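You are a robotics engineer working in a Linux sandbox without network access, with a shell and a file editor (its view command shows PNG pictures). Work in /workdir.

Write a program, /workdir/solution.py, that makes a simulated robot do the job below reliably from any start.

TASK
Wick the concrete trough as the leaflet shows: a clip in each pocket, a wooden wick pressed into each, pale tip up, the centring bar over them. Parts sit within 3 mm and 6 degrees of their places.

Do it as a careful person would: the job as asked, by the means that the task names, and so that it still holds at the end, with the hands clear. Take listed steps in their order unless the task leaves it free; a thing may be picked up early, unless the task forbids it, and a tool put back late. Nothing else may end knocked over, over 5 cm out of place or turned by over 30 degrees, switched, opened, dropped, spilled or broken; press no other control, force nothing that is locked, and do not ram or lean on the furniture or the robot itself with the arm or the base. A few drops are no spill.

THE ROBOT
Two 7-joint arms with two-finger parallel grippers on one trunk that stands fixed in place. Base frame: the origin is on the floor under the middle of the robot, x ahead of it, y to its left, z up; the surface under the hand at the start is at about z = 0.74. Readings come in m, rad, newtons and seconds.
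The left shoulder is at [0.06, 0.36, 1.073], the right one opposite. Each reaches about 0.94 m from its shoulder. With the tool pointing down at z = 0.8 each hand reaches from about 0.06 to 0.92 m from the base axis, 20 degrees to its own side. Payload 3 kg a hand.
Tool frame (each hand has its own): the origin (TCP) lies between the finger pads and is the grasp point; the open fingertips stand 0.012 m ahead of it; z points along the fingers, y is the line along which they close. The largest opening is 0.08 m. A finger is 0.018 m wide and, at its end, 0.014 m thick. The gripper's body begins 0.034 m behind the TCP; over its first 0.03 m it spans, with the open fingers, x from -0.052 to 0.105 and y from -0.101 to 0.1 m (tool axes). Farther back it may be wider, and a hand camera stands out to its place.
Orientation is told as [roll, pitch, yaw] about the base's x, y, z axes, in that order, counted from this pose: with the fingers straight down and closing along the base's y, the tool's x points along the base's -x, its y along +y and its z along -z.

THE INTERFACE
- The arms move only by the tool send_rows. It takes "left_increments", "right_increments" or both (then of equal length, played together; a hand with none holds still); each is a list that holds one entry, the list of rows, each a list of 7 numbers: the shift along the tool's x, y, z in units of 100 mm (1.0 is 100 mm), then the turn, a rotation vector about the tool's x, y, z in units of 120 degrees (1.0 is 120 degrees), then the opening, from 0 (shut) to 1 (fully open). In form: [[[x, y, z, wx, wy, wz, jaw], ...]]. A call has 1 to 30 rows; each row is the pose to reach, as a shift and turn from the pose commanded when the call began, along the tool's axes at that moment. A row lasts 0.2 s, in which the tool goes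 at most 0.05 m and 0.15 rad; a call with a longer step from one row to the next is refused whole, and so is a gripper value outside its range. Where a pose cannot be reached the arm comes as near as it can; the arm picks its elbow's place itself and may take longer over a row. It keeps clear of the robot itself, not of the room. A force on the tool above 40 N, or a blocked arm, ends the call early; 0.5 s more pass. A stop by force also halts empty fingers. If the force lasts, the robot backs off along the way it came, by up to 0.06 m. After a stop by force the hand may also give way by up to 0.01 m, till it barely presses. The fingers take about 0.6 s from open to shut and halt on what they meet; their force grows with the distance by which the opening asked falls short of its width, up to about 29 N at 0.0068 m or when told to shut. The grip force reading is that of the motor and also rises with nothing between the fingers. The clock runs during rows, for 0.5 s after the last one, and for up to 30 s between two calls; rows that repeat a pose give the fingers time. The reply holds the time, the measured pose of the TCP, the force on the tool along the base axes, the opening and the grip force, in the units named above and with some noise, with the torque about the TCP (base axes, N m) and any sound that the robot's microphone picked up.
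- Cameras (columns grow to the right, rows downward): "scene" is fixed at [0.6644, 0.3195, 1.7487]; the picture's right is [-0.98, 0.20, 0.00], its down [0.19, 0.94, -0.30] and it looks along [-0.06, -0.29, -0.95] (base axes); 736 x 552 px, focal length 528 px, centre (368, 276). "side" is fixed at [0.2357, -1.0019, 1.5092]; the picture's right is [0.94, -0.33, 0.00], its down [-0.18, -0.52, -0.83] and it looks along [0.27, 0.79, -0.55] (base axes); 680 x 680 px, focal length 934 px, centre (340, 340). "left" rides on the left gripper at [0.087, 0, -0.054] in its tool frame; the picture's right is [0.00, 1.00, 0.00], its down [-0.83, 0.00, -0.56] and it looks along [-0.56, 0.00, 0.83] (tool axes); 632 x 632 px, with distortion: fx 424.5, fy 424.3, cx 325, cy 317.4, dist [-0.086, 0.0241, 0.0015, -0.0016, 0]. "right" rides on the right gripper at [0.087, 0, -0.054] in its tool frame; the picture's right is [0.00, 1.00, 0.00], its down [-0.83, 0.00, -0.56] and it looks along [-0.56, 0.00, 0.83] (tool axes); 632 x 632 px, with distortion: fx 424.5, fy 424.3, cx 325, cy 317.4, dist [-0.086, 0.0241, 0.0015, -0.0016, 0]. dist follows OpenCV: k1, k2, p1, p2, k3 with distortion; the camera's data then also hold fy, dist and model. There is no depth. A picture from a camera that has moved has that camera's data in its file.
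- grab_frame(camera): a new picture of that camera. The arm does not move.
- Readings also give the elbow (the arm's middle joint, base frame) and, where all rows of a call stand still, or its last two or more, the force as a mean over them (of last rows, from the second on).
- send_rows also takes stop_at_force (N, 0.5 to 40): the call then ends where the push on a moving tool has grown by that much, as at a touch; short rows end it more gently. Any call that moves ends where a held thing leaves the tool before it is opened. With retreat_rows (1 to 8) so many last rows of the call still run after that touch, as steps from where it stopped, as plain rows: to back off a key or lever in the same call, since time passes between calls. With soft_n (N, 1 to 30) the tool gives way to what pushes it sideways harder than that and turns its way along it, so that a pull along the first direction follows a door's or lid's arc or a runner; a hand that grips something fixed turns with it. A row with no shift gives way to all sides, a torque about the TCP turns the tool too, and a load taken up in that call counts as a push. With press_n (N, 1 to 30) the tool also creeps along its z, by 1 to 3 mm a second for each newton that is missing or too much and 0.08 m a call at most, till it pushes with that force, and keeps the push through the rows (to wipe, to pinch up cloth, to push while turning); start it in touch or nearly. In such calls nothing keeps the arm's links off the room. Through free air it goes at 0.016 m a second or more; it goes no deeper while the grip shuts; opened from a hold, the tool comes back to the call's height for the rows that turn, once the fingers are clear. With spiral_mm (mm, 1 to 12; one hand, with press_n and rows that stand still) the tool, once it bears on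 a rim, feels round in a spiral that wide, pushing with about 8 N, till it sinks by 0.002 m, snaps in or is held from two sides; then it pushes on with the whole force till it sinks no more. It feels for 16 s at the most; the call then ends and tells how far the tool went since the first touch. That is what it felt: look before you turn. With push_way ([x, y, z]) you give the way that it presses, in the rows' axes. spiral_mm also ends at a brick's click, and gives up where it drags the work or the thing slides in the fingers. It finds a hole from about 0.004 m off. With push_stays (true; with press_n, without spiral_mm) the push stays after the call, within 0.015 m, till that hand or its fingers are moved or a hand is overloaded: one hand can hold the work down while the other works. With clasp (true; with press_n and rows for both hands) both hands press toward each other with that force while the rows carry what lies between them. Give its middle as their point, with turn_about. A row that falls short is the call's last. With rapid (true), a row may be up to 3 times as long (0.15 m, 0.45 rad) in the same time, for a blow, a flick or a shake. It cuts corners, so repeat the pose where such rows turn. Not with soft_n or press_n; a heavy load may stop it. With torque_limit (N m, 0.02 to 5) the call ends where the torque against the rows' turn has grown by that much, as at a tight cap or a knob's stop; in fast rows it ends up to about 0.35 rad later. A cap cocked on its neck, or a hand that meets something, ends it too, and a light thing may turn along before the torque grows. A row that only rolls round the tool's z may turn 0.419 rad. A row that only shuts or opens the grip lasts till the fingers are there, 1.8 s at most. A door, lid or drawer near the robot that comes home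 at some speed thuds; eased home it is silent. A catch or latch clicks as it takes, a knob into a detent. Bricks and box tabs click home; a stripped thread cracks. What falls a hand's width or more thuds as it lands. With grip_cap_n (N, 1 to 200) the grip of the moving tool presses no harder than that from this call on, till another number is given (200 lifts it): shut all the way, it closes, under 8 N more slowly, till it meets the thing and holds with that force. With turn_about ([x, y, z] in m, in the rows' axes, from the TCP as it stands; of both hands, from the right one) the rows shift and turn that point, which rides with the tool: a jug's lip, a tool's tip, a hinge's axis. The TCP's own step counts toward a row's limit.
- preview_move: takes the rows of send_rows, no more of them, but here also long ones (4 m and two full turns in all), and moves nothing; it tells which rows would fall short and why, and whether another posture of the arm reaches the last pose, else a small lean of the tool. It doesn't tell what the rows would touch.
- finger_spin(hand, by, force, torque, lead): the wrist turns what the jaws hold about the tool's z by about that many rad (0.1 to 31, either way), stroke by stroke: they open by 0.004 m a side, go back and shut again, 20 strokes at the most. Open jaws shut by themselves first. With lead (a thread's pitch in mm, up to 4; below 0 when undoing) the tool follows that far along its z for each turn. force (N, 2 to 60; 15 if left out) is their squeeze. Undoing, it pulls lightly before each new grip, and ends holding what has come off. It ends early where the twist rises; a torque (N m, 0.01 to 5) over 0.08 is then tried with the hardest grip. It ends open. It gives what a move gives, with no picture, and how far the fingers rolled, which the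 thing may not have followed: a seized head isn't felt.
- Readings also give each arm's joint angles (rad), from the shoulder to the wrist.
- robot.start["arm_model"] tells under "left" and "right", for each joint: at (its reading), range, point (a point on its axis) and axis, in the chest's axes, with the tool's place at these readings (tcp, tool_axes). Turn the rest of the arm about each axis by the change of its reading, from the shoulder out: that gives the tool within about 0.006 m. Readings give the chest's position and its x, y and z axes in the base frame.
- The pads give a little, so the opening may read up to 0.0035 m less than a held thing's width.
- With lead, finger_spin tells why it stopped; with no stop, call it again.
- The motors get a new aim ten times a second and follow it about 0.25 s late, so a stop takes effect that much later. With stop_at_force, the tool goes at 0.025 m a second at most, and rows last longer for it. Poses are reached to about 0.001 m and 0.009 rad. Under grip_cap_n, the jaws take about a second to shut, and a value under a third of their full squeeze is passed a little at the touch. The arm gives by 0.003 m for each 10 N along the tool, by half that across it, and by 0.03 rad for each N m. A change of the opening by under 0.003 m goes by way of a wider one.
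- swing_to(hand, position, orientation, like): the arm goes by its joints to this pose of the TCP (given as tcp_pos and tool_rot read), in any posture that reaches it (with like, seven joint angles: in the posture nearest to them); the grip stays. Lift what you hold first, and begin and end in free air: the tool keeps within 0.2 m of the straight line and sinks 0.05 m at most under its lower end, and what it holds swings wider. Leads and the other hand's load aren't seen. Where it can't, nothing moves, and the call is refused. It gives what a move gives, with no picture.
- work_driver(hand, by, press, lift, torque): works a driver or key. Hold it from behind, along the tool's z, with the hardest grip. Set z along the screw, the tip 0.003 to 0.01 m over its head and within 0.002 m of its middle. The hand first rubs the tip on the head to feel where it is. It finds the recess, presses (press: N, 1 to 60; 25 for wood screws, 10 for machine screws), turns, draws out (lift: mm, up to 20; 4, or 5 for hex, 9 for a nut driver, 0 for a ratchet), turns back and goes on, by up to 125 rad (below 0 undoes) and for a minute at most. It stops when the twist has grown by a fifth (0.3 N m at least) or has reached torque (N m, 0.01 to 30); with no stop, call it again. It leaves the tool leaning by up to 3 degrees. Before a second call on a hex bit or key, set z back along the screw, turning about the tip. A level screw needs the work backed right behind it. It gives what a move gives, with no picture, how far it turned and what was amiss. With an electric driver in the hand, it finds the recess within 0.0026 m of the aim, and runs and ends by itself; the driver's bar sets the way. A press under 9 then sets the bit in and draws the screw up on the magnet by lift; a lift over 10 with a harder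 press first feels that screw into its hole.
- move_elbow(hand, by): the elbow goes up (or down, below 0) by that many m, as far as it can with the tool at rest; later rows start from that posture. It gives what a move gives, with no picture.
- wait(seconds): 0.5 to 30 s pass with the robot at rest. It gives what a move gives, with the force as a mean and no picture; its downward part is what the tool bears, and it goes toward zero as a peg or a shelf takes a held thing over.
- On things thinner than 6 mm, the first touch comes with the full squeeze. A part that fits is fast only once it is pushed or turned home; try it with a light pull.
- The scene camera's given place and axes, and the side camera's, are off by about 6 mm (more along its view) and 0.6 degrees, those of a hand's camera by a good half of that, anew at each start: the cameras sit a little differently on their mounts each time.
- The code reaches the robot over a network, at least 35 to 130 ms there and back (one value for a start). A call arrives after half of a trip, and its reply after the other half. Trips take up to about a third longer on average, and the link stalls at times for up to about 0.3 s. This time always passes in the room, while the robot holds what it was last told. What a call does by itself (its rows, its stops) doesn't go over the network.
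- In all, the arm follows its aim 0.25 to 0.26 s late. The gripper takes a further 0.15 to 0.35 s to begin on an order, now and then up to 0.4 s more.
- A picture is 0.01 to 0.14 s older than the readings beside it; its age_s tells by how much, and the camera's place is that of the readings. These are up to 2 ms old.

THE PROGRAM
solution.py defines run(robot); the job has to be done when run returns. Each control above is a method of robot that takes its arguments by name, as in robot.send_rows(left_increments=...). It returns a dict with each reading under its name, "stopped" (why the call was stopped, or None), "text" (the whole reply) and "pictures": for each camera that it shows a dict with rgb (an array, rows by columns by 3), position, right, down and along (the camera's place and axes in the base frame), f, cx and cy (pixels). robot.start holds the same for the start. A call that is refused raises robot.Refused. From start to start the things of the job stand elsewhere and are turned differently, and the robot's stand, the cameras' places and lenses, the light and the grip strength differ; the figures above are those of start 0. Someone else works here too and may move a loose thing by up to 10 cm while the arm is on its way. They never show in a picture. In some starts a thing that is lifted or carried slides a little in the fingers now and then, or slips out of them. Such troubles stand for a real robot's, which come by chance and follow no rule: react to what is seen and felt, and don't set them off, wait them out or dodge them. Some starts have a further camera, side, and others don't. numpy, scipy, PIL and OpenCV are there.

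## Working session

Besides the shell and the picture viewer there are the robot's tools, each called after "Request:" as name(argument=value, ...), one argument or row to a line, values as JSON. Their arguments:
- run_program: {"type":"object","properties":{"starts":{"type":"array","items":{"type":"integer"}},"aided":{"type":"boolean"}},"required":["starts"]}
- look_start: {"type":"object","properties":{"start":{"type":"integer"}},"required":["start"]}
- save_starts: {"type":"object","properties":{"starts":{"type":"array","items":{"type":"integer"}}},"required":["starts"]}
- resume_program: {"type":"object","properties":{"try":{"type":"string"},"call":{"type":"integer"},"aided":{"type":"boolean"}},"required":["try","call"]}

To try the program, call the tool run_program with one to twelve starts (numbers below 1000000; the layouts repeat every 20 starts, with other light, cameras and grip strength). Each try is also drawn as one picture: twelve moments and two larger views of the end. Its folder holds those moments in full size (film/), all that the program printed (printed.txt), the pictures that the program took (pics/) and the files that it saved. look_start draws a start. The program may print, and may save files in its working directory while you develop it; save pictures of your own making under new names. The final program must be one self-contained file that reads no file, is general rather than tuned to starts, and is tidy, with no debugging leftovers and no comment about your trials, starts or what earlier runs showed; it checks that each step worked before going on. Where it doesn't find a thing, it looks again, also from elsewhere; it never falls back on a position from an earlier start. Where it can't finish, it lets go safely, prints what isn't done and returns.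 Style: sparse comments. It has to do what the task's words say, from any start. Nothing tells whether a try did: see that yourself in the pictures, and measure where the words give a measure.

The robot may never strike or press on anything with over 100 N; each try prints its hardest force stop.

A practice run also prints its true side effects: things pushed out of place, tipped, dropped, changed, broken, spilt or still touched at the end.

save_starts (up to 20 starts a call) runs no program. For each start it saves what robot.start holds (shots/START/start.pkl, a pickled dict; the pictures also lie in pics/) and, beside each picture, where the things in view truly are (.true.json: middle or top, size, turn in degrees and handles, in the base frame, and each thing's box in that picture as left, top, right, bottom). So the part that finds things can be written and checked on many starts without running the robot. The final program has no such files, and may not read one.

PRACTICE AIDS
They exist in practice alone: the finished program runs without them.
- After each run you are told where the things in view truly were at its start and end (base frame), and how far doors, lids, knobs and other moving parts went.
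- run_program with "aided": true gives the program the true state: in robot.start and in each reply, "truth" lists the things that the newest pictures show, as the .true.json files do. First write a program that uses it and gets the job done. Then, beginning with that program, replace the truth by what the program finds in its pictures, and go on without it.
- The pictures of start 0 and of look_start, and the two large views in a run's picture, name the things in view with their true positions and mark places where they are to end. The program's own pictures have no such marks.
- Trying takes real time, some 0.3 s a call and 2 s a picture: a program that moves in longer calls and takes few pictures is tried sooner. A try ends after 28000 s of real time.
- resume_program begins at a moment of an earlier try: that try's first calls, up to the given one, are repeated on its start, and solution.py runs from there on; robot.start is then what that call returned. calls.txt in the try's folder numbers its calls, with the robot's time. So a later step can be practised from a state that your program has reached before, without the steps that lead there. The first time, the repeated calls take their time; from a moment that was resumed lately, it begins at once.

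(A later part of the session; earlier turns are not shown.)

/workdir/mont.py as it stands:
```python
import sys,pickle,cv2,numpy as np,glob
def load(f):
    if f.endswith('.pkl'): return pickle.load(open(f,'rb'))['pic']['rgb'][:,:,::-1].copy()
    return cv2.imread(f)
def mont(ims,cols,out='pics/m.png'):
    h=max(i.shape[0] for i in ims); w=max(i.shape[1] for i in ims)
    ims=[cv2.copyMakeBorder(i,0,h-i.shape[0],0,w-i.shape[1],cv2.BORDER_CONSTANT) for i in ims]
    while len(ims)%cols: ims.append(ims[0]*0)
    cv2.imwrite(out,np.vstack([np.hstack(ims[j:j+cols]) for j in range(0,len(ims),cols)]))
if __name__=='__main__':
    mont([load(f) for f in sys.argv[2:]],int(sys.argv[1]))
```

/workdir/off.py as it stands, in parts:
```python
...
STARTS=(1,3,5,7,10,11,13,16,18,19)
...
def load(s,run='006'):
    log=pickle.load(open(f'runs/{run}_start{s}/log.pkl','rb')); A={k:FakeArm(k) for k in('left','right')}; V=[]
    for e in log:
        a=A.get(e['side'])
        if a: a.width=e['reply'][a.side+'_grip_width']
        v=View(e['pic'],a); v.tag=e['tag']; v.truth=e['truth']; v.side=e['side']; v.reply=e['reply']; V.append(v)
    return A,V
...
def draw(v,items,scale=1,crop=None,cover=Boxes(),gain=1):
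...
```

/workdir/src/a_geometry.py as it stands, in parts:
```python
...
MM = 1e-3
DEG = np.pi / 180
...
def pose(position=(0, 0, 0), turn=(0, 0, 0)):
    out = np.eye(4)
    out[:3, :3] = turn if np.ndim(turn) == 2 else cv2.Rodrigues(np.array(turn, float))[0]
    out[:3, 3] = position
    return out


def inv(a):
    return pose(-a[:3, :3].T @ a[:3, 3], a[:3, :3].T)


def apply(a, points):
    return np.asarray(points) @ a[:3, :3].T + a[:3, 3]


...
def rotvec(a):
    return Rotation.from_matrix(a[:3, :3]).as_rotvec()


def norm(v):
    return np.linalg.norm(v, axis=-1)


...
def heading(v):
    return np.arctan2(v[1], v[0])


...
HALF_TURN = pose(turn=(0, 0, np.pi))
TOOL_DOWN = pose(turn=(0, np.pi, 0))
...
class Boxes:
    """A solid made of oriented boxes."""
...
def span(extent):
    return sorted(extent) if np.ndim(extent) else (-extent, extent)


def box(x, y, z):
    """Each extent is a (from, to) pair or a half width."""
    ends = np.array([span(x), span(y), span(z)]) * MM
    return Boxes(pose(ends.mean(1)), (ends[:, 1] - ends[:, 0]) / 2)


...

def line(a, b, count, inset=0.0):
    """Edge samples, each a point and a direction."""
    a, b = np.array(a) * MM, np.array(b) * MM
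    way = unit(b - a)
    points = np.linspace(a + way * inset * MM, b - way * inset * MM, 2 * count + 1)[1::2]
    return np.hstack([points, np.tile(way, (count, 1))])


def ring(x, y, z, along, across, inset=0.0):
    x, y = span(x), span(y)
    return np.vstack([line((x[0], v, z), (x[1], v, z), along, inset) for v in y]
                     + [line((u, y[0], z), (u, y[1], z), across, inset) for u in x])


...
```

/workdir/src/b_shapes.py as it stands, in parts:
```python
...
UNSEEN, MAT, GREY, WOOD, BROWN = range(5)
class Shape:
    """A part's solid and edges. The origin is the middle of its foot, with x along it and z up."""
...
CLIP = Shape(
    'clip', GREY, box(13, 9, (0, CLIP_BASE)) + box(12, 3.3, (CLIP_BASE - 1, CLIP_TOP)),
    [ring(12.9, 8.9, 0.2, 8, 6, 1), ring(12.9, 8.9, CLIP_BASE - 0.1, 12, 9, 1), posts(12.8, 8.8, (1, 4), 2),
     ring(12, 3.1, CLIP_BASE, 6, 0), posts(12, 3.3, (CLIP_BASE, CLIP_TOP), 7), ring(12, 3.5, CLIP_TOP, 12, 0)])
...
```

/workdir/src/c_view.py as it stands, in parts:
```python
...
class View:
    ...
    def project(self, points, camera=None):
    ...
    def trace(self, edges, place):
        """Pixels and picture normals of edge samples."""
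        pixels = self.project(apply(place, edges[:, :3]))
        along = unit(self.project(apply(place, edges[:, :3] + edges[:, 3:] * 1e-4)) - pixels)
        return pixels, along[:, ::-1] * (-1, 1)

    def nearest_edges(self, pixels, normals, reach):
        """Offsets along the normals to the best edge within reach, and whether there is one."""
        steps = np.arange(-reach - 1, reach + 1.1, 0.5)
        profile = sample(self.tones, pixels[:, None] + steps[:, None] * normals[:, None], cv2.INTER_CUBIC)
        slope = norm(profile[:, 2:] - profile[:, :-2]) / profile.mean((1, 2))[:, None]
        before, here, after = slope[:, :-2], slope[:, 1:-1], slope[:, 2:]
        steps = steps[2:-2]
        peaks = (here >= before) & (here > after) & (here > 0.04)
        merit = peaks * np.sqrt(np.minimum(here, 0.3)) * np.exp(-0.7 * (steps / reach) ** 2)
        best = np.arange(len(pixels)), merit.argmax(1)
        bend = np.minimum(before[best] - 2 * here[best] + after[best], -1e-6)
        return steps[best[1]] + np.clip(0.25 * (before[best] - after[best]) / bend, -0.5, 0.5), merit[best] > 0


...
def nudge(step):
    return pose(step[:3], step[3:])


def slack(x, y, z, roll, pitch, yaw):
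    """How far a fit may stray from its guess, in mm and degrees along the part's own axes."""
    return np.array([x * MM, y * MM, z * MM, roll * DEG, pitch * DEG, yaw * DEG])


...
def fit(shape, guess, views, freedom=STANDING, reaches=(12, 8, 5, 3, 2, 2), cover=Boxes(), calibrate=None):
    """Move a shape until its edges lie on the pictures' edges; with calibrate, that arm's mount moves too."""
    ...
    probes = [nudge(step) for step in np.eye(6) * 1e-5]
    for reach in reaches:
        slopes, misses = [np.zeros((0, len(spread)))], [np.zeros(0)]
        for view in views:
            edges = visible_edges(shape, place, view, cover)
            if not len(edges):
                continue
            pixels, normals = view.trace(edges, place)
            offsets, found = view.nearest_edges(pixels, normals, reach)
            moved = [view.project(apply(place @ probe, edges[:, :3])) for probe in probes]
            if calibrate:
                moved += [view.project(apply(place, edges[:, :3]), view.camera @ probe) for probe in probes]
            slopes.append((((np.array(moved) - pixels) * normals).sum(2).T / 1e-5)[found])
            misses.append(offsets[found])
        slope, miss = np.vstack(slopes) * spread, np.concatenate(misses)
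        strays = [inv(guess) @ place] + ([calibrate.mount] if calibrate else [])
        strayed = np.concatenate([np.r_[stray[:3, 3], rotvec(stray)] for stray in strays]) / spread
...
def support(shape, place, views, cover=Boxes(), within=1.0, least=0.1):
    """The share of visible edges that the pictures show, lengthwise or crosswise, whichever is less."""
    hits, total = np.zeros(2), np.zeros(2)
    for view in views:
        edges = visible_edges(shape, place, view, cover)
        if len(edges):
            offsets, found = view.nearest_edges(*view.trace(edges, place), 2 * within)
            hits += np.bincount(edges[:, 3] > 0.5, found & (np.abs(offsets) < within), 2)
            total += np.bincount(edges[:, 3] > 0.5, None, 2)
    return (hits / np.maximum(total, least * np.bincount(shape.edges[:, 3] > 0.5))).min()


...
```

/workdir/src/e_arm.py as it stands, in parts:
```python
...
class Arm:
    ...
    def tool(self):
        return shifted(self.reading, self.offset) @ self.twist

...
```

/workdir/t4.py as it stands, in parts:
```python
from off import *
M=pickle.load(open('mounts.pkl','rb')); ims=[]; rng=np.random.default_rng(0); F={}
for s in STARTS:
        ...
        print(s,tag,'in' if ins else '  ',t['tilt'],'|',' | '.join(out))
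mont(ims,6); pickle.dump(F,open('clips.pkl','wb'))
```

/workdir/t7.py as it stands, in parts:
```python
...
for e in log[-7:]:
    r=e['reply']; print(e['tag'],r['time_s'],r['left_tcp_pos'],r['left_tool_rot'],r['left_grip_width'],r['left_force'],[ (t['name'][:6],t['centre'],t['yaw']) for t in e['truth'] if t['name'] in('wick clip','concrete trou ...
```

View /workdir/pics/m.png

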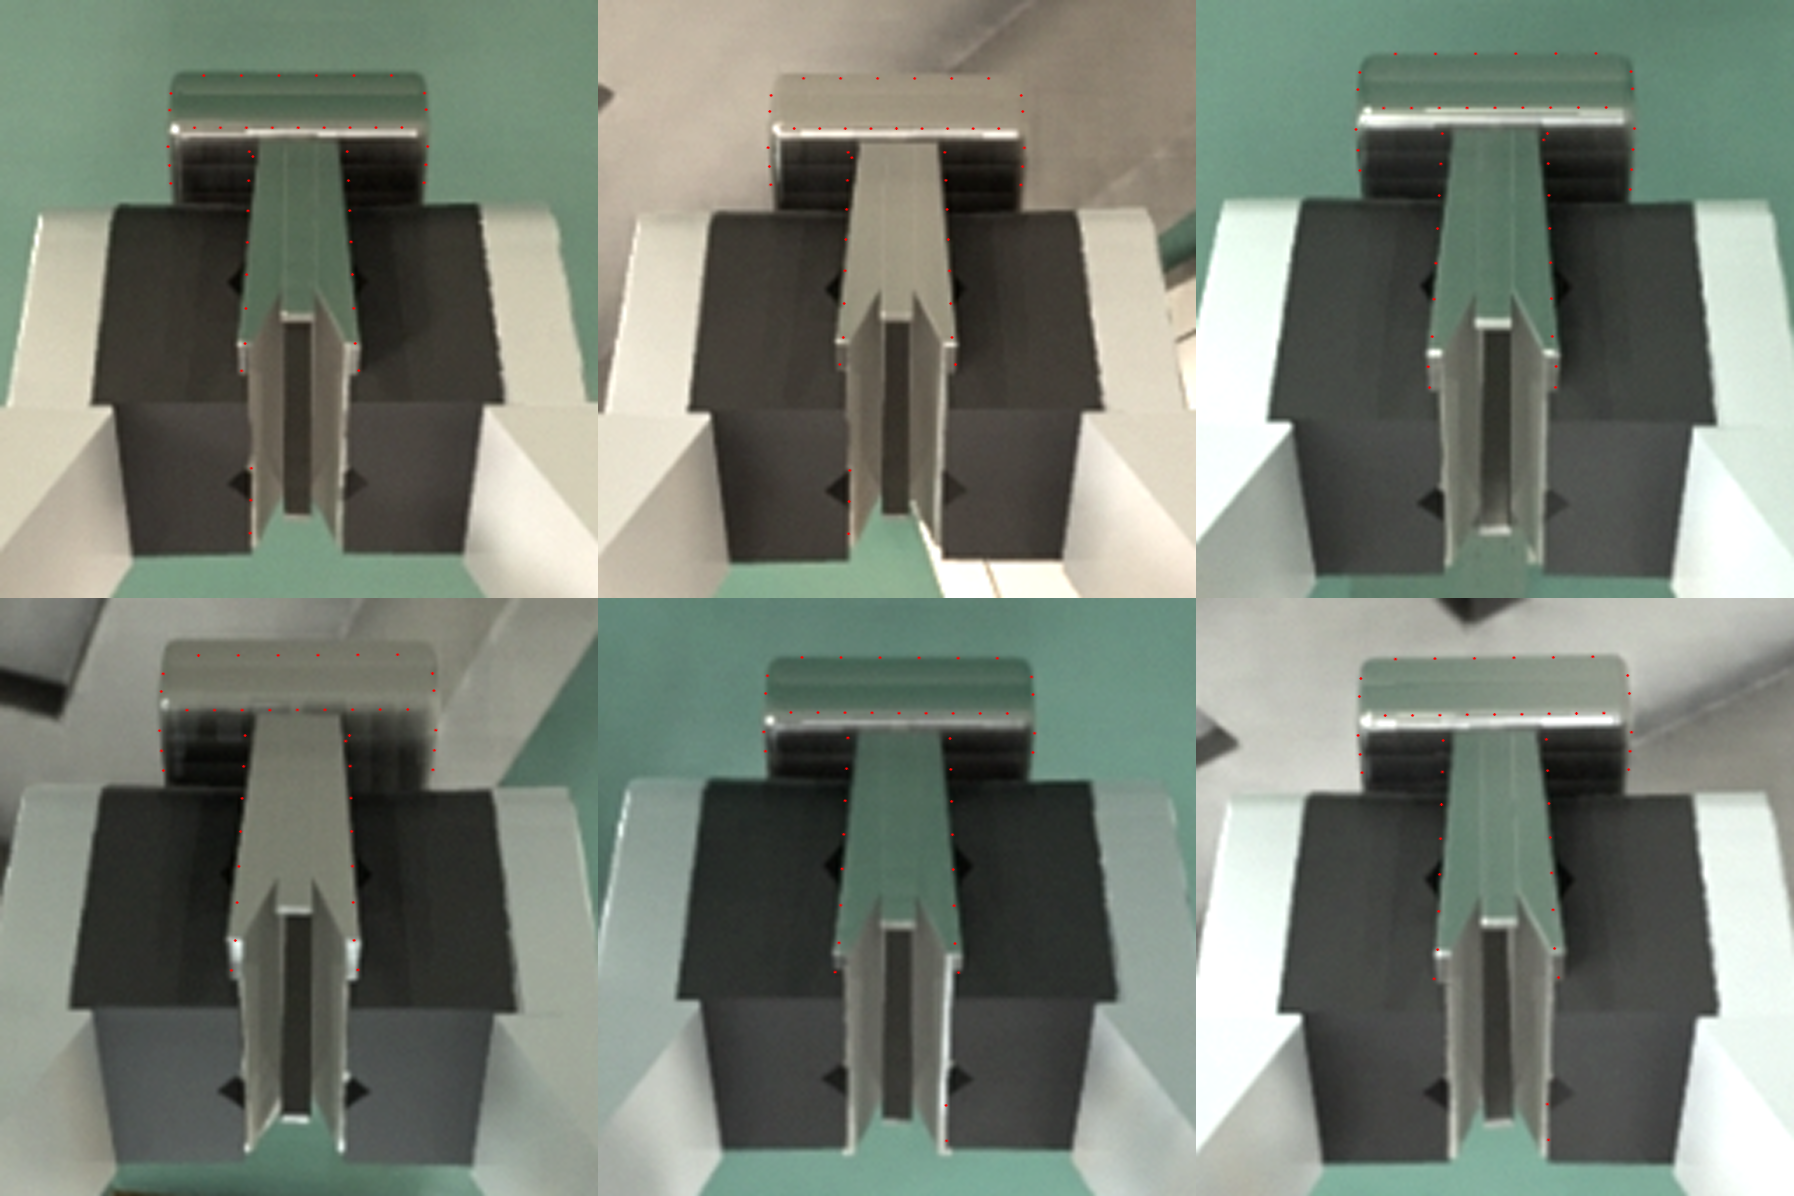

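```bash
cd /workdir && cat > t5.py <<'EOF'
from off import *
M=pickle.load(open('mounts.pkl','rb')); F=pickle.load(open('clips.pkl','rb')); ims=[]
P=dict(y0=2.8,yo=3.55,yi=2.8,zf=18,ys=1.,zs=19.8,xs=11.,zb=.2,xt=12.4,yb=8.95,yt=8.7)
def edges(y0,yo,yi,zf,ys,zs,xs,zb,xt,yb,yt):
    S=(-1,1)
    return np.vstack([line((12.8,-7,zb),(12.8,7,zb),10),line((xt,3.8,5),(xt,7.5,5),4),line((xt,-7.5,5),(xt,-3.8,5),4),line((xs,-.6,zs),(xs,.6,zs),3)]
      +[line((12,s*yb,1.2),(12,s*yb,3.8),4) for s in S]+[line((12,s*y0,5),(12,s*yo,22),10,1) for s in S]
      +[line((12,s*ys,zf),(12,s*yi,22),5,.8) for s in S]+[line((-12,s*(ys+yi)/2,(zf+22)/2),(-12,s*yi,22),4,.3) for s in S]
      +[line((-10,s*ys,zf),(5,s*ys,zf),8) for s in S]+[line((5,s*yt,4.5),(11,s*yt,4.5),4) for s in S])
def shape(P): return Shape('c',GREY,box(1,1,1),[edges(**P)])
items=[]
for s in STARTS:
    A,V=load(s); A['left'].mount=M[s,'left'][0]; T=M[s,'left'][1]
    for n,i in enumerate([i for i,v in enumerate(V) if v.tag=='grasped']):
        v=V[i]; w=v.reply['left_grip_width']
        if not .004<w<.008: continue
        f=F[s,'clip',3*n]; p=fit(CLIP,pose([*f[:2,3],T[2,3]],(0,0,heading(f[:3,0]))),V[i-4:i],slack(5,5,.1,.1,.1,10),(3,2,2))
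        if (inv(v.tool)@p)[0,0]>0: p=p@HALF_TURN
        h=inv(v.tool)@p; g=pose((h[0,3],0,h[2,3]))@TOOL_DOWN
        for u in V[i:i+2]: u.fingers=Boxes(); items.append([s,u,u.tool@g,h,None])
    del V
for it in range(4):
    sh=shape(P); JJ=[];RR=[]
    for e in items:
        s,u,g,h,_=e; fr=slack(3,.5,.3 if u.tag=='grasped' and it<3 else 3,1,.3 if u.tag=='grasped' and it<3 else 3,1)
        q=max((fit(sh,g@pose((x*MM,0,0)),[u],fr,(4,3,2,2)) for x in(-2,-1,0,1,2)),key=lambda q:support(sh,q,[u],within=.6)+support(sh,q,[u])); e[4]=q
        px,n=u.trace(sh.edges,q); o,f=u.nearest_edges(px,n,2); w=f/np.sqrt(1+(o/.5)**2)
        J=np.array([((u.project(apply(q,edges(**{**P,k:P[k]+.01})[:,:3]))-px)*n).sum(1)/.01 for k in P]).T*w[:,None]
        K=np.array([((u.project(apply(q@nudge(d),sh.edges[:,:3]))-px)*n).sum(1)/1e-5 for d in np.eye(6)*1e-5]).T*fr*w[:,None]
        N=np.eye(len(o))-K@np.linalg.solve(K.T@K+.1*np.eye(6),K.T); JJ.append(J.T@N@J); RR.append(J.T@N@(o*w))
    if it<3:
        d=np.linalg.solve(sum(JJ)+5*np.eye(len(P)),sum(RR)); P={k:round(P[k]+x,2) for k,x in zip(P,d)}; print({k:float(x) for k,x in P.items()})
for s,u,g,h,q in items:
    k=inv(u.tool)@q; print(s,u.tag[:4],h[:3,3]*1e3,k[:3,3]*1e3,rotvec(inv(TOOL_DOWN)@k)/DEG,round(support(sh,q,[u],within=.6),2))
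    if len(ims)<6 and u.tag=='held': ims.append(draw(u,[(sh,q)],2.5,(u.project(apply(q,(0,0,.012)))-(0,8),85),gain=1.5))
mont(ims,3)
EOF
python t5.py
```

```text
{'y0': 2.91, 'yo': 3.47, 'yi': 2.8, 'zf': 17.8, 'ys': 0.98, 'zs': 19.86, 'xs': 11.04, 'zb': 0.24, 'xt': 12.45, 'yb': 8.97, 'yt': 8.7}
{'y0': 2.99, 'yo': 3.41, 'yi': 2.8, 'zf': 17.67, 'ys': 0.97, 'zs': 19.88, 'xs': 11.06, 'zb': 0.29, 'xt': 12.46, 'yb': 8.99, 'yt': 8.69}
{'y0': 3.05, 'yo': 3.38, 'yi': 2.8, 'zf': 17.57, 'ys': 0.96, 'zs': 19.91, 'xs': 11.07, 'zb': 0.29, 'xt': 12.5, 'yb': 9.01, 'yt': 8.7}
1 gras [ 0.59  1.06 19.38] [-0.26 -0.13 19.23] [-1.05 -0.21 -0.18] 0.55
1 held [ 0.59  1.06 19.38] [-1.29 -0.03 19.82] [-0.79  1.31 -0.01] 0.54
1 gras [ 0.34  1.49 20.25] [-2.71  0.17 21.14] [-0.37  0.72 -0.13] 0.46
1 held [ 0.34  1.49 20.25] [ 0.33 -0.17 19.52] [-1.06  1.32  0.2 ] 0.55
5 gras [ 0.42  0.27 19.55] [ 0.38  0.27 20.39] [ 1.25 -0.42  0.63] 0.49
5 held [ 0.42  0.27 19.55] [-0.07  0.38 19.06] [ 1.41 -0.36 -0.23] 0.48
5 gras [ 1.21 -1.05 19.39] [-0.8   0.37 19.89] [ 1.43 -0.37  0.03] 0.54
5 held [ 1.21 -1.05 19.39] [ 4.72  0.13 17.11] [ 0.52  2.4  -0.12] 0.63
7 gras [-1.11 -0.69 19.58] [-0.44 -0.06 18.6 ] [ 0.1   0.1  -0.36] 0.42
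7 held [-1.11 -0.69 19.58] [-1.39 -0.04 18.96] [ 0.17  2.13 -0.41] 0.4
7 gras [-0.24  0.42 19.89] [ 0.37 -0.29 19.01] [-0.36  1.56 -0.3 ] 0.46
7 held [-0.24  0.42 19.89] [-1.72  0.09 20.1 ] [ 0.67  0.52 -0.19] 0.46
10 gras [-0.25  0.45 22.02] [ 0.96  0.09 19.73] [ 0.43  1.56 -0.04] 0.49
10 held [-0.25  0.45 22.02] [-2.28  0.13 21.64] [ 0.21  1.75 -0.19] 0.46
11 gras [ 0.78 -0.72 19.28] [ 0.16 -0.27 19.81] [-0.71 -0.41  0.25] 0.46
11 held [ 0.78 -0.72 19.28] [ 0.19 -0.16 19.74] [-0.76  0.33 -0.28] 0.58
11 gras [ 0.78 -0.61 20.28] [ 0.72 -0.45 19.49] [-1.4   1.11 -0.3 ] 0.55
11 held [ 0.78 -0.61 20.28] [-0.27 -0.32 20.09] [-0.94  0.49  0.12] 0.46
13 gras [ 1.26  0.37 19.55] [ 1.3  -0.08 18.6 ] [-1.13  1.71 -0.05] 0.51
13 held [ 1.26  0.37 19.55] [ 2.03 -0.04 18.2 ] [-1.    2.51  0.04] 0.54
13 gras [ 0.78  0.38 20.26] [ 2.2   0.06 18.93] [-0.86  2.55  0.01] 0.52
13 held [ 0.78  0.38 20.26] [ 0.64  0.21 19.16] [-0.37 -0.33  0.01] 0.49
16 gras [-0.22 -0.46 20.78] [ 0.  -0.2 20.8] [-0.27  0.06  0.26] 0.54
16 held [-0.22 -0.46 20.78] [-0.61 -0.41 21.03] [-1.11  1.18  0.72] 0.58
16 gras [-0.73 -0.79 19.83] [-0.29 -0.35 19.53] [-0.95 -0.35  0.54] 0.52
16 held [-0.73 -0.79 19.83] [-1.05 -0.32 19.94] [-0.83  0.35  0.69] 0.6
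18 gras [ 2.13  0.95 19.62] [ 0.27 -0.16 20.42] [-0.34 -1.5  -0.39] 0.5
18 held [ 2.13  0.95 19.62] [-0.87 -0.11 21.5 ] [-0.1  -0.19 -0.4 ] 0.5
```

View /workdir/pics/m.png

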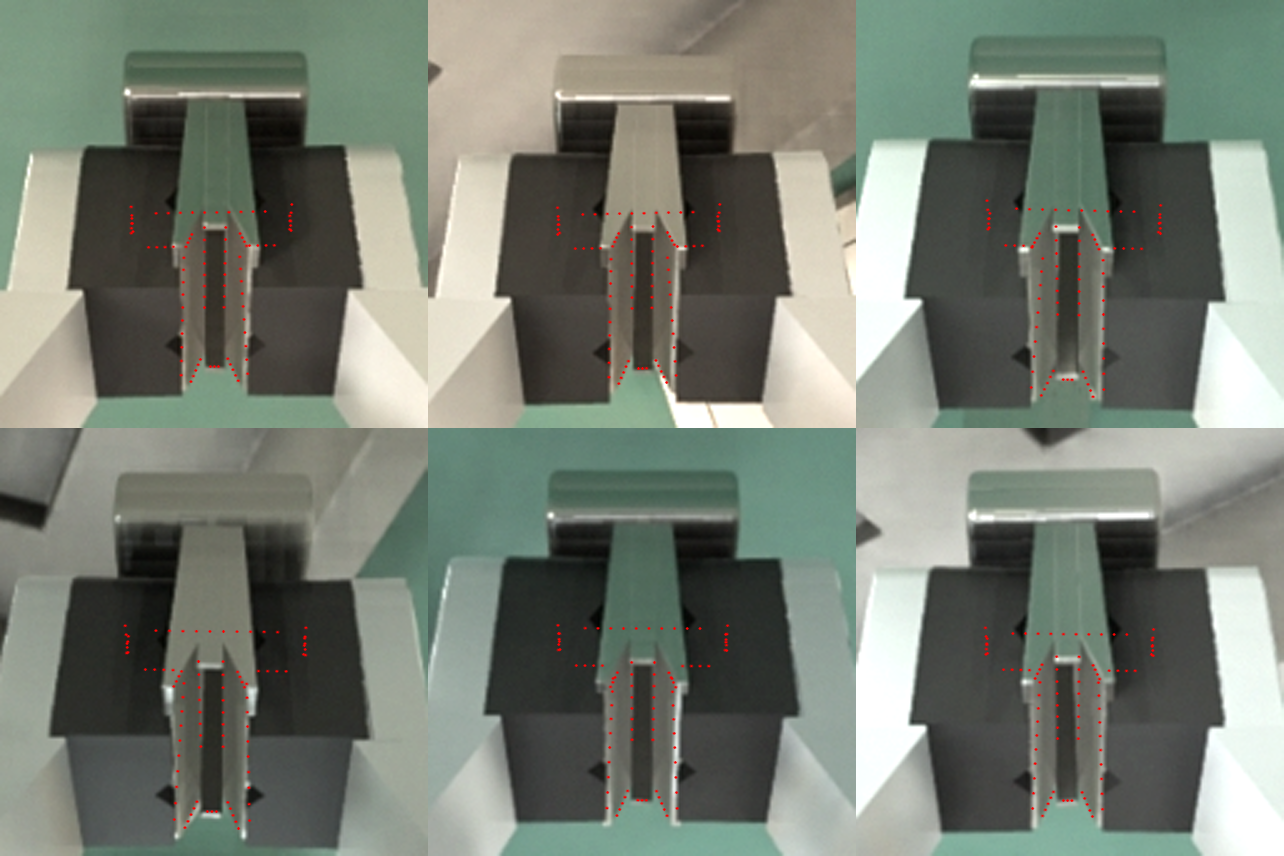

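```bash
cd /workdir && sed -i 's/(11,s\*yt,4.5),4) for s in S\])/(11,s*yt,4.5),4) for s in S])*(-1,1,1,-1,1,1)/; s/line((-10,s\*ys,zf),(5,s\*ys,zf),8)/line((5,s*ys,zf),(-10,s*ys,zf),8)/' t5.py && cat >> t5.py <<'EOF'
for s in (11,13):
    A,V=load(s); print([(t['centre'],t['foot_top_z']) for t in tr(V[-1],'wick clip')], F[s,'dropped',3][2,3],F[s,'dropped',0][2,3],M[s,'left'][1][2,3])
EOF
python t5.py
```

```text
{'y0': 2.7, 'yo': 3.63, 'yi': 2.78, 'zf': 17.88, 'ys': 0.96, 'zs': 19.67, 'xs': 10.97, 'zb': 0.18, 'xt': 12.42, 'yb': 8.98, 'yt': 8.76}
{'y0': 2.65, 'yo': 3.66, 'yi': 2.76, 'zf': 17.78, 'ys': 0.95, 'zs': 19.63, 'xs': 11.0, 'zb': 0.18, 'xt': 12.41, 'yb': 9.01, 'yt': 8.82}
{'y0': 2.63, 'yo': 3.67, 'yi': 2.75, 'zf': 17.7, 'ys': 0.94, 'zs': 19.6, 'xs': 11.03, 'zb': 0.17, 'xt': 12.41, 'yb': 9.03, 'yt': 8.89}
1 gras [ 0.59  1.06 19.38] [-1.98  0.15 20.52] [-0.45 -0.64  0.03] 0.71
1 held [ 0.59  1.06 19.38] [ 0.47  0.4  18.88] [0.51 1.46 0.07] 0.92
1 gras [ 0.34  1.49 20.25] [-3.06  0.29 21.39] [-0.09 -0.08  0.03] 0.73
1 held [ 0.34  1.49 20.25] [-0.    0.53 19.77] [0.76 1.08 0.11] 0.81
5 gras [ 0.42  0.27 19.55] [-1.35 -0.02 18.68] [ 0.26 -3.57  0.1 ] 0.75
5 held [ 0.42  0.27 19.55] [ 0.63 -0.2  19.32] [-0.29  0.98 -0.03] 0.81
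5 gras [ 1.21 -1.05 19.39] [ 0.94 -0.07 19.24] [ 0.07  1.05 -0.23] 0.69
5 held [ 1.21 -1.05 19.39] [ 0.83 -0.09 19.2 ] [ 0.01  0.57 -0.19] 0.75
7 gras [-1.11 -0.69 19.58] [-1.59 -0.06 16.98] [ 0.25 -2.76 -0.32] 0.68
7 held [-1.11 -0.69 19.58] [-1.53 -0.03 19.25] [ 0.33  1.07 -0.22] 0.88
7 gras [-0.24  0.42 19.89] [-1.75 -0.36 18.18] [-0.36 -4.01 -0.41] 0.68
7 held [-0.24  0.42 19.89] [-0.41 -0.53 19.53] [-0.95  1.   -0.36] 0.81
10 gras [-0.25  0.45 22.02] [-3.27  0.33 22.63] [ 0.81 -0.33 -0.16] 0.57
10 held [-0.25  0.45 22.02] [-2.35  0.69 21.96] [ 1.94  0.42 -0.17] 0.73
11 gras [ 0.78 -0.72 19.28] [-2.43 -0.14 20.97] [-0.59 -0.54 -0.07] 0.56
11 held [ 0.78 -0.72 19.28] [ 0.85  0.24 19.31] [0.69 1.07 0.13] 0.75
11 gras [ 0.78 -0.61 20.28] [-1.15 -0.21 19.04] [-0.36 -2.78 -0.27] 0.57
11 held [ 0.78 -0.61 20.28] [ 0.17 -0.15 19.96] [-0.32  0.82  0.02] 0.69
13 gras [ 1.26  0.37 19.55] [-0.51  0.11 19.78] [-0.59  0.92 -0.5 ] 0.67
13 held [ 1.26  0.37 19.55] [-0.07  0.28 19.37] [-0.12  1.08 -0.32] 0.75
13 gras [ 0.78  0.38 20.26] [-2.76  0.23 21.13] [-0.43 -1.28 -0.37] 0.65
13 held [ 0.78  0.38 20.26] [ 0.16  0.36 20.01] [ 0.13  0.47 -0.35] 0.79
16 gras [-0.22 -0.46 20.78] [-2.26 -0.29 22.05] [-0.87 -1.15  0.48] 0.59
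16 held [-0.22 -0.46 20.78] [-0.73 -0.21 21.07] [-0.47  0.65  0.6 ] 0.88
16 gras [-0.73 -0.79 19.83] [-0.7  -0.2  20.15] [-0.32  1.27  0.56] 0.63
16 held [-0.73 -0.79 19.83] [-0.85 -0.2  19.91] [-0.45  0.34  0.58] 0.87
18 gras [ 2.13  0.95 19.62] [ 0.17  0.01 19.94] [ 0.41 -2.26 -0.36] 0.6
18 held [ 2.13  0.95 19.62] [ 2.59 -0.18 19.58] [-0.19  0.95 -0.41] 0.75
[([0.772, 0.185, 0.751], [0.74, 0.762]), ([0.64, 0.058, 0.751], [0.74, 0.762]), ([0.428, 0.214, 0.764], [0.753, 0.775])] 0.7529799243042244 0.7406022823216865 0.739613939562359
[([0.502, 0.346, 0.751], [0.74, 0.762]), ([0.66, 0.036, 0.764], [0.753, 0.775]), ([0.904, 0.215, 0.751], [0.74, 0.762])] 0.7538416130286266 0.7396296832258137 0.7394449472460162
```

View /workdir/pics/m.png

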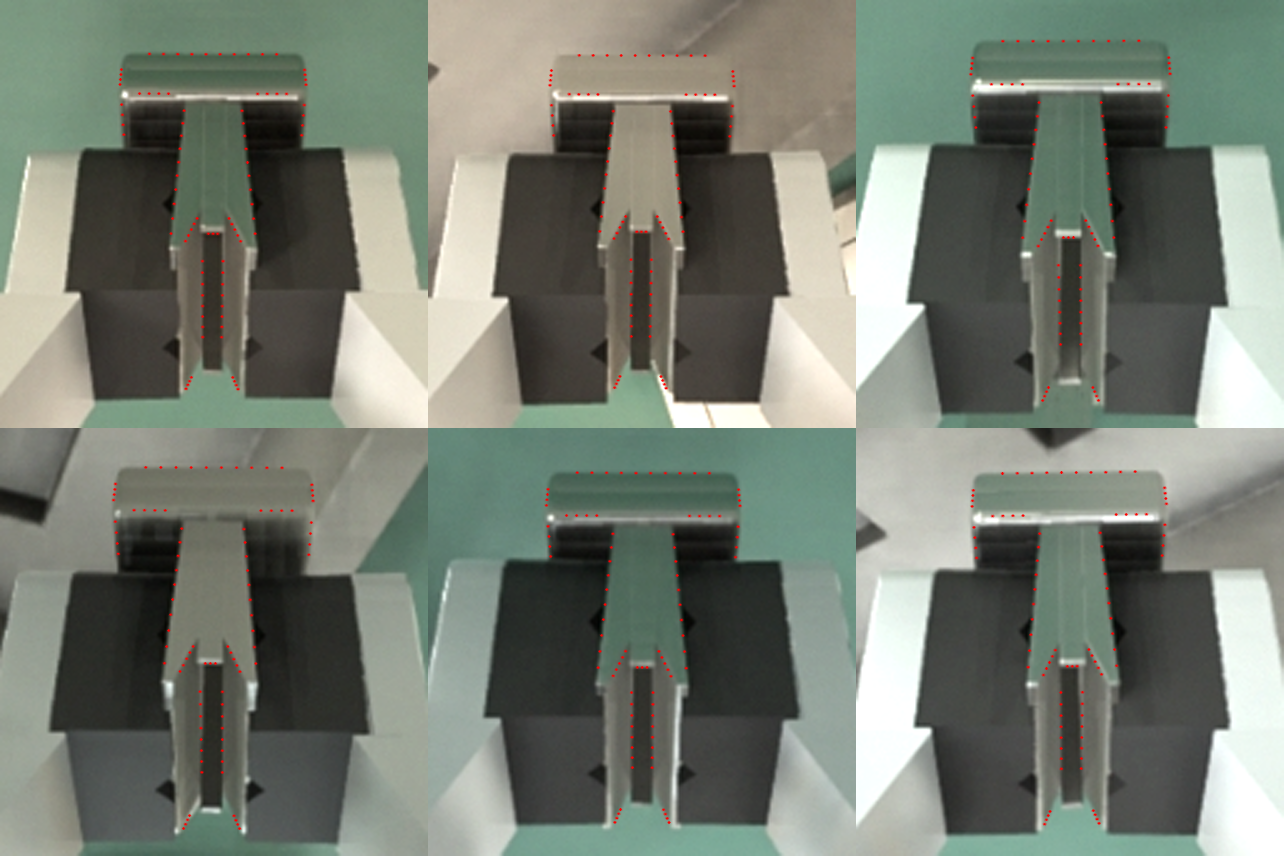

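```bash
cd /workdir && python - <<'EOF'
s=open('src/a_geometry.py').read()
s=s.replace('''def line(a, b, count, inset=0.0):
    """Edge samples, each a point and a direction."""''','''def line(a, b, count, inset=0.0, shade=0):
    """Edge samples: a point, a direction and the brighter side (1 right, -1 left, 0 either)."""''')
s=s.replace("np.tile(way, (count, 1))","np.tile([*way, shade], (count, 1))")
s=s.replace('''def ring(x, y, z, along, across, inset=0.0):
    x, y = span(x), span(y)
    return np.vstack([line((x[0], v, z), (x[1], v, z), along, inset) for v in y]
                     + [line((u, y[0], z), (u, y[1], z), across, inset) for u in x])
''','''def ring(x, y, z, along, across, inset=0.0, inside=0):
    x, y, shades = span(x), span(y), (inside, -inside)
    return np.vstack([line((x[0], v, z), (x[1], v, z), along, inset, -shade) for v, shade in zip(y, shades)]
                     + [line((u, y[0], z), (u, y[1], z), across, inset, shade) for u, shade in zip(x, shades)])
''')
open('src/a_geometry.py','w').write(s)
s=open('src/c_view.py').read()
s=s.replace("edges[:, 3:] * 1e-4","edges[:, 3:6] * 1e-4")
s=s.replace('''    def nearest_edges(self, pixels, normals, reach):
        """Offsets along the normals to the best edge within reach, and whether there is one."""
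''','''    def nearest_edges(self, edges, place, reach):
        """Offsets along the normals to the best edge within reach, and whether there is one."""
        pixels, normals = self.trace(edges, place)
''')
s=s.replace('''        slope = norm(profile[:, 2:] - profile[:, :-2]) / profile.mean((1, 2))[:, None]
''','''        change = (profile[:, 2:] - profile[:, :-2]) / profile.mean((1, 2), keepdims=True)
        slope = norm(change) * (change.sum(2) * edges[:, 6:] >= 0)
''')
s=s.replace("view.nearest_edges(pixels, normals, reach)","view.nearest_edges(edges, place, reach)").replace("view.nearest_edges(*view.trace(edges, place), 2 * within)","view.nearest_edges(edges, place, 2 * within)")
open('src/c_view.py','w').write(s)
s=open('t5.py').read()
a=s.index('    return np.vstack([line((12.8'); b=s.index('def shape')
s=s[:a]+'''    return np.vstack([line((-12.8,-7,zb),(-12.8,7,zb),10),line((-xs,-.6,zs),(-xs,.6,zs),3,0,-1)]
      +[line((-xt,s*5.6-1.8,5),(-xt,s*5.6+1.8,5),4,0,-1) for s in S]
      +[line((-12,s*yb,1.2),(-12,s*yb,3.8),4) for s in S]+[line((-12,s*y0,5),(-12,s*yo,22),10,1,s) for s in S]
      +[line((-12,s*ys,zf),(-12,s*yi,22),5,.8) for s in S]+[line((12,s*(ys+yi)/2,(zf+22)/2),(12,s*yi,22),4,.3) for s in S]
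      +[line((-5,s*ys,zf),(10,s*ys,zf),8,0,-s) for s in S])
'''+s[b:]
s=s.replace("u.nearest_edges(px,n,2)","u.nearest_edges(sh.edges,q,2)").replace("xt=12.4","xt=12").replace("u.tag=='held': ims","u.tag=='grasped': ims")
s=s[:s.index("for s in (11,13)")]
open('t5.py','w').write(s)
EOF
python t5.py
```

```text
{'y0': 2.68, 'yo': 3.67, 'yi': 2.81, 'zf': 17.76, 'ys': 0.96, 'zs': 19.62, 'xs': 10.99, 'zb': 0.11, 'xt': 12.01, 'yb': 9.03, 'yt': 8.7}
{'y0': 2.65, 'yo': 3.71, 'yi': 2.83, 'zf': 17.58, 'ys': 0.94, 'zs': 19.48, 'xs': 11.0, 'zb': -0.03, 'xt': 11.98, 'yb': 9.08, 'yt': 8.7}
{'y0': 2.65, 'yo': 3.73, 'yi': 2.87, 'zf': 17.41, 'ys': 0.93, 'zs': 19.36, 'xs': 10.99, 'zb': -0.25, 'xt': 12.02, 'yb': 9.13, 'yt': 8.7}
1 gras [ 0.59  1.06 19.38] [-1.15  0.39 19.65] [0.41 0.7  0.16] 0.76
1 held [ 0.59  1.06 19.38] [-0.31  0.4  19.15] [0.49 1.28 0.06] 0.99
1 gras [ 0.34  1.49 20.25] [-1.3   0.55 20.22] [0.81 0.6  0.09] 0.75
1 held [ 0.34  1.49 20.25] [-1.02  0.54 20.47] [ 0.83  1.42 -0.  ] 0.81
5 gras [ 0.42  0.27 19.55] [-1.   -0.17 19.87] [-0.1   0.18  0.03] 0.76
5 held [ 0.42  0.27 19.55] [-0.   -0.21 19.46] [-0.29  0.93 -0.01] 0.81
5 gras [ 1.21 -1.05 19.39] [ 0.22 -0.08 19.55] [ 0.05  1.09 -0.1 ] 0.69
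5 held [ 1.21 -1.05 19.39] [ 0.07 -0.06 19.44] [ 0.11  0.49 -0.06] 0.69
7 gras [-1.11 -0.69 19.58] [-2.27 -0.08 19.45] [ 0.15  0.94 -0.24] 0.63
7 held [-1.11 -0.69 19.58] [-2.35 -0.02 19.53] [ 0.37  1.01 -0.22] 0.85
7 gras [-0.24  0.42 19.89] [-1.61 -0.48 19.82] [-0.77  0.42 -0.36] 0.75
7 held [-0.24  0.42 19.89] [-1.14 -0.51 19.74] [-0.89  0.93 -0.41] 0.81
10 gras [-0.25  0.45 22.02] [-3.53  0.27 22.85] [0.52 1.27 0.14] 0.52
10 held [-0.25  0.45 22.02] [-2.73  0.71 22.03] [ 1.97  0.99 -0.1 ] 0.81
11 gras [ 0.78 -0.72 19.28] [-1.67  0.08 20.4 ] [ 0.14 -1.49  0.04] 0.64
11 held [ 0.78 -0.72 19.28] [ 0.4   0.21 19.26] [0.63 1.16 0.14] 0.78
11 gras [ 0.78 -0.61 20.28] [ 0.15 -0.28 20.35] [-0.48  2.61 -0.51] 0.55
11 held [ 0.78 -0.61 20.28] [-0.36 -0.16 19.95] [-0.37  0.58 -0.01] 0.69
13 gras [ 1.26  0.37 19.55] [ 4.55 -0.04 18.72] [ 0.28  2.28 -0.13] 0.38
13 held [ 1.26  0.37 19.55] [-0.88  0.28 19.62] [-0.17  1.05 -0.31] 0.62
13 gras [ 0.78  0.38 20.26] [-0.88  0.41 20.49] [ 0.16  0.73 -0.36] 0.69
13 held [ 0.78  0.38 20.26] [-0.3   0.4  19.97] [ 0.25  0.22 -0.36] 0.75
16 gras [-0.22 -0.46 20.78] [-1.64 -0.26 21.59] [-0.63  0.66  0.4 ] 0.64
16 held [-0.22 -0.46 20.78] [-1.53 -0.19 21.46] [-0.4   0.69  0.46] 0.69
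16 gras [-0.73 -0.79 19.83] [-1.45 -0.23 20.39] [-0.49  0.93  0.46] 0.64
16 held [-0.73 -0.79 19.83] [-1.54 -0.19 20.1 ] [-0.47  0.14  0.52] 0.75
18 gras [ 2.13  0.95 19.62] [-1.35 -0.03 21.15] [ 0.19 -2.17 -0.49] 0.61
18 held [ 2.13  0.95 19.62] [ 1.94 -0.15 19.72] [-0.14  0.79 -0.41] 0.69
```

View /workdir/pics/m.png

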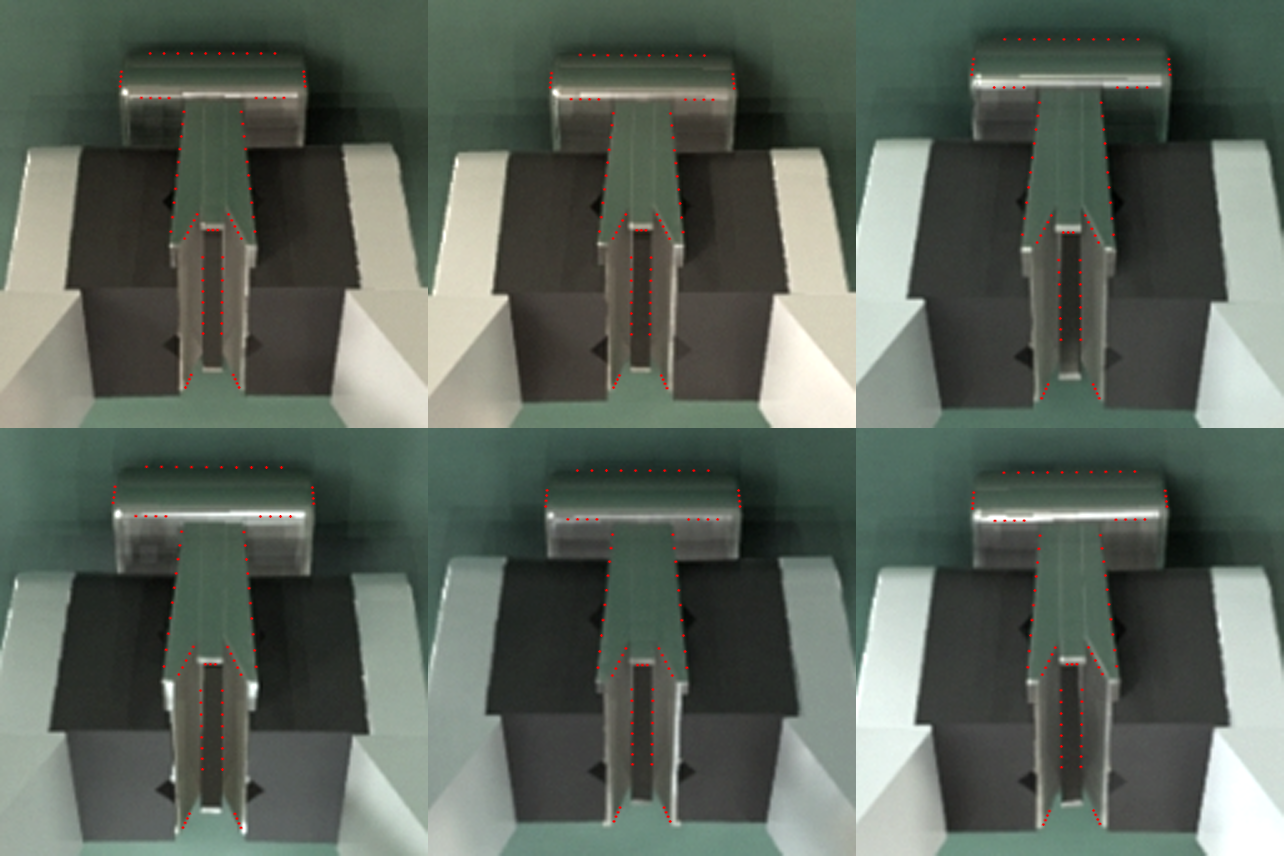

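```bash
cd /workdir && python - <<'EOF'
s=open('t5.py').read()
s=s.replace("for u in V[i:i+2]:","for u in V[i+1:i+2]:")
s=s.replace("fr=slack(3,.5,.3 if u.tag=='grasped' and it<3 else 3,1,.3 if u.tag=='grasped' and it<3 else 3,1)","fr=slack(3,.5,3,1,3,1)")
s=s.replace("""for d in np.eye(6)*1e-5]).T*fr*w[:,None]""","""for d in np.eye(6)*1e-5]).T*w[:,None]; st=inv(g)@q; ow=o*w+K@np.r_[st[:3,3],rotvec(st)]; K=K*slack(.4,.5,.3,1,.4,1)
        if s==10: continue""").replace("J.T@N@(o*w)","J.T@N@ow").replace("+5*np.eye(len(P))","+3*np.eye(len(P))").replace("u.tag=='grasped': ims","u.tag=='held': ims")
s=s.replace("+[line((-xt,s*5.6-1.8,5),(-xt,s*5.6+1.8,5),4,0,-1) for s in S]","+[line((-xt,s*5.6-1.8,5),(-xt,s*5.6+1.8,5),2,0,-1) for s in S]")
open('t5.py','w').write(s)
EOF
python t5.py
```

```text
{'y0': 2.65, 'yo': 3.65, 'yi': 2.79, 'zf': 17.88, 'ys': 0.94, 'zs': 19.73, 'xs': 11.13, 'zb': 0.33, 'xt': 11.73, 'yb': 8.96, 'yt': 8.7}
{'y0': 2.62, 'yo': 3.67, 'yi': 2.74, 'zf': 17.82, 'ys': 0.92, 'zs': 19.88, 'xs': 11.31, 'zb': 0.31, 'xt': 11.36, 'yb': 9.01, 'yt': 8.7}
{'y0': 2.61, 'yo': 3.67, 'yi': 2.72, 'zf': 17.8, 'ys': 0.91, 'zs': 19.92, 'xs': 11.3, 'zb': 0.27, 'xt': 11.27, 'yb': 9.04, 'yt': 8.7}
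1 held [ 0.59  1.06 19.38] [ 0.27  0.39 19.15] [0.51 1.23 0.04] 0.97
1 held [ 0.34  1.49 20.25] [-0.15  0.54 20.06] [0.79 1.11 0.11] 0.81
5 held [ 0.42  0.27 19.55] [ 0.61 -0.2  19.4 ] [-0.32  0.88  0.  ] 0.81
5 held [ 1.21 -1.05 19.39] [ 0.77 -0.04 19.3 ] [ 0.1   0.38 -0.07] 0.75
7 held [-1.11 -0.69 19.58] [-1.68 -0.01 19.45] [ 0.37  0.96 -0.21] 0.92
7 held [-0.24  0.42 19.89] [-0.39 -0.5  19.55] [-0.88  0.76 -0.3 ] 0.81
10 held [-0.25  0.45 22.02] [-2.01  0.69 21.82] [ 1.94  0.98 -0.18] 0.81
11 held [ 0.78 -0.72 19.28] [ 1.22  0.21 19.17] [0.65 1.29 0.13] 0.81
11 held [ 0.78 -0.61 20.28] [ 0.25 -0.19 19.99] [-0.4   0.83 -0.04] 0.69
13 held [ 1.26  0.37 19.55] [-0.17  0.26 19.51] [-0.13  0.97 -0.36] 0.69
13 held [ 0.78  0.38 20.26] [ 0.21  0.36 20.09] [ 0.17  0.39 -0.38] 0.75
16 held [-0.22 -0.46 20.78] [-0.84 -0.21 21.32] [-0.42  0.71  0.51] 0.75
16 held [-0.73 -0.79 19.83] [-0.96 -0.21 20.13] [-0.45  0.34  0.59] 0.75
18 held [ 2.13  0.95 19.62] [ 2.54 -0.18 19.73] [-0.15  0.91 -0.43] 0.69
```

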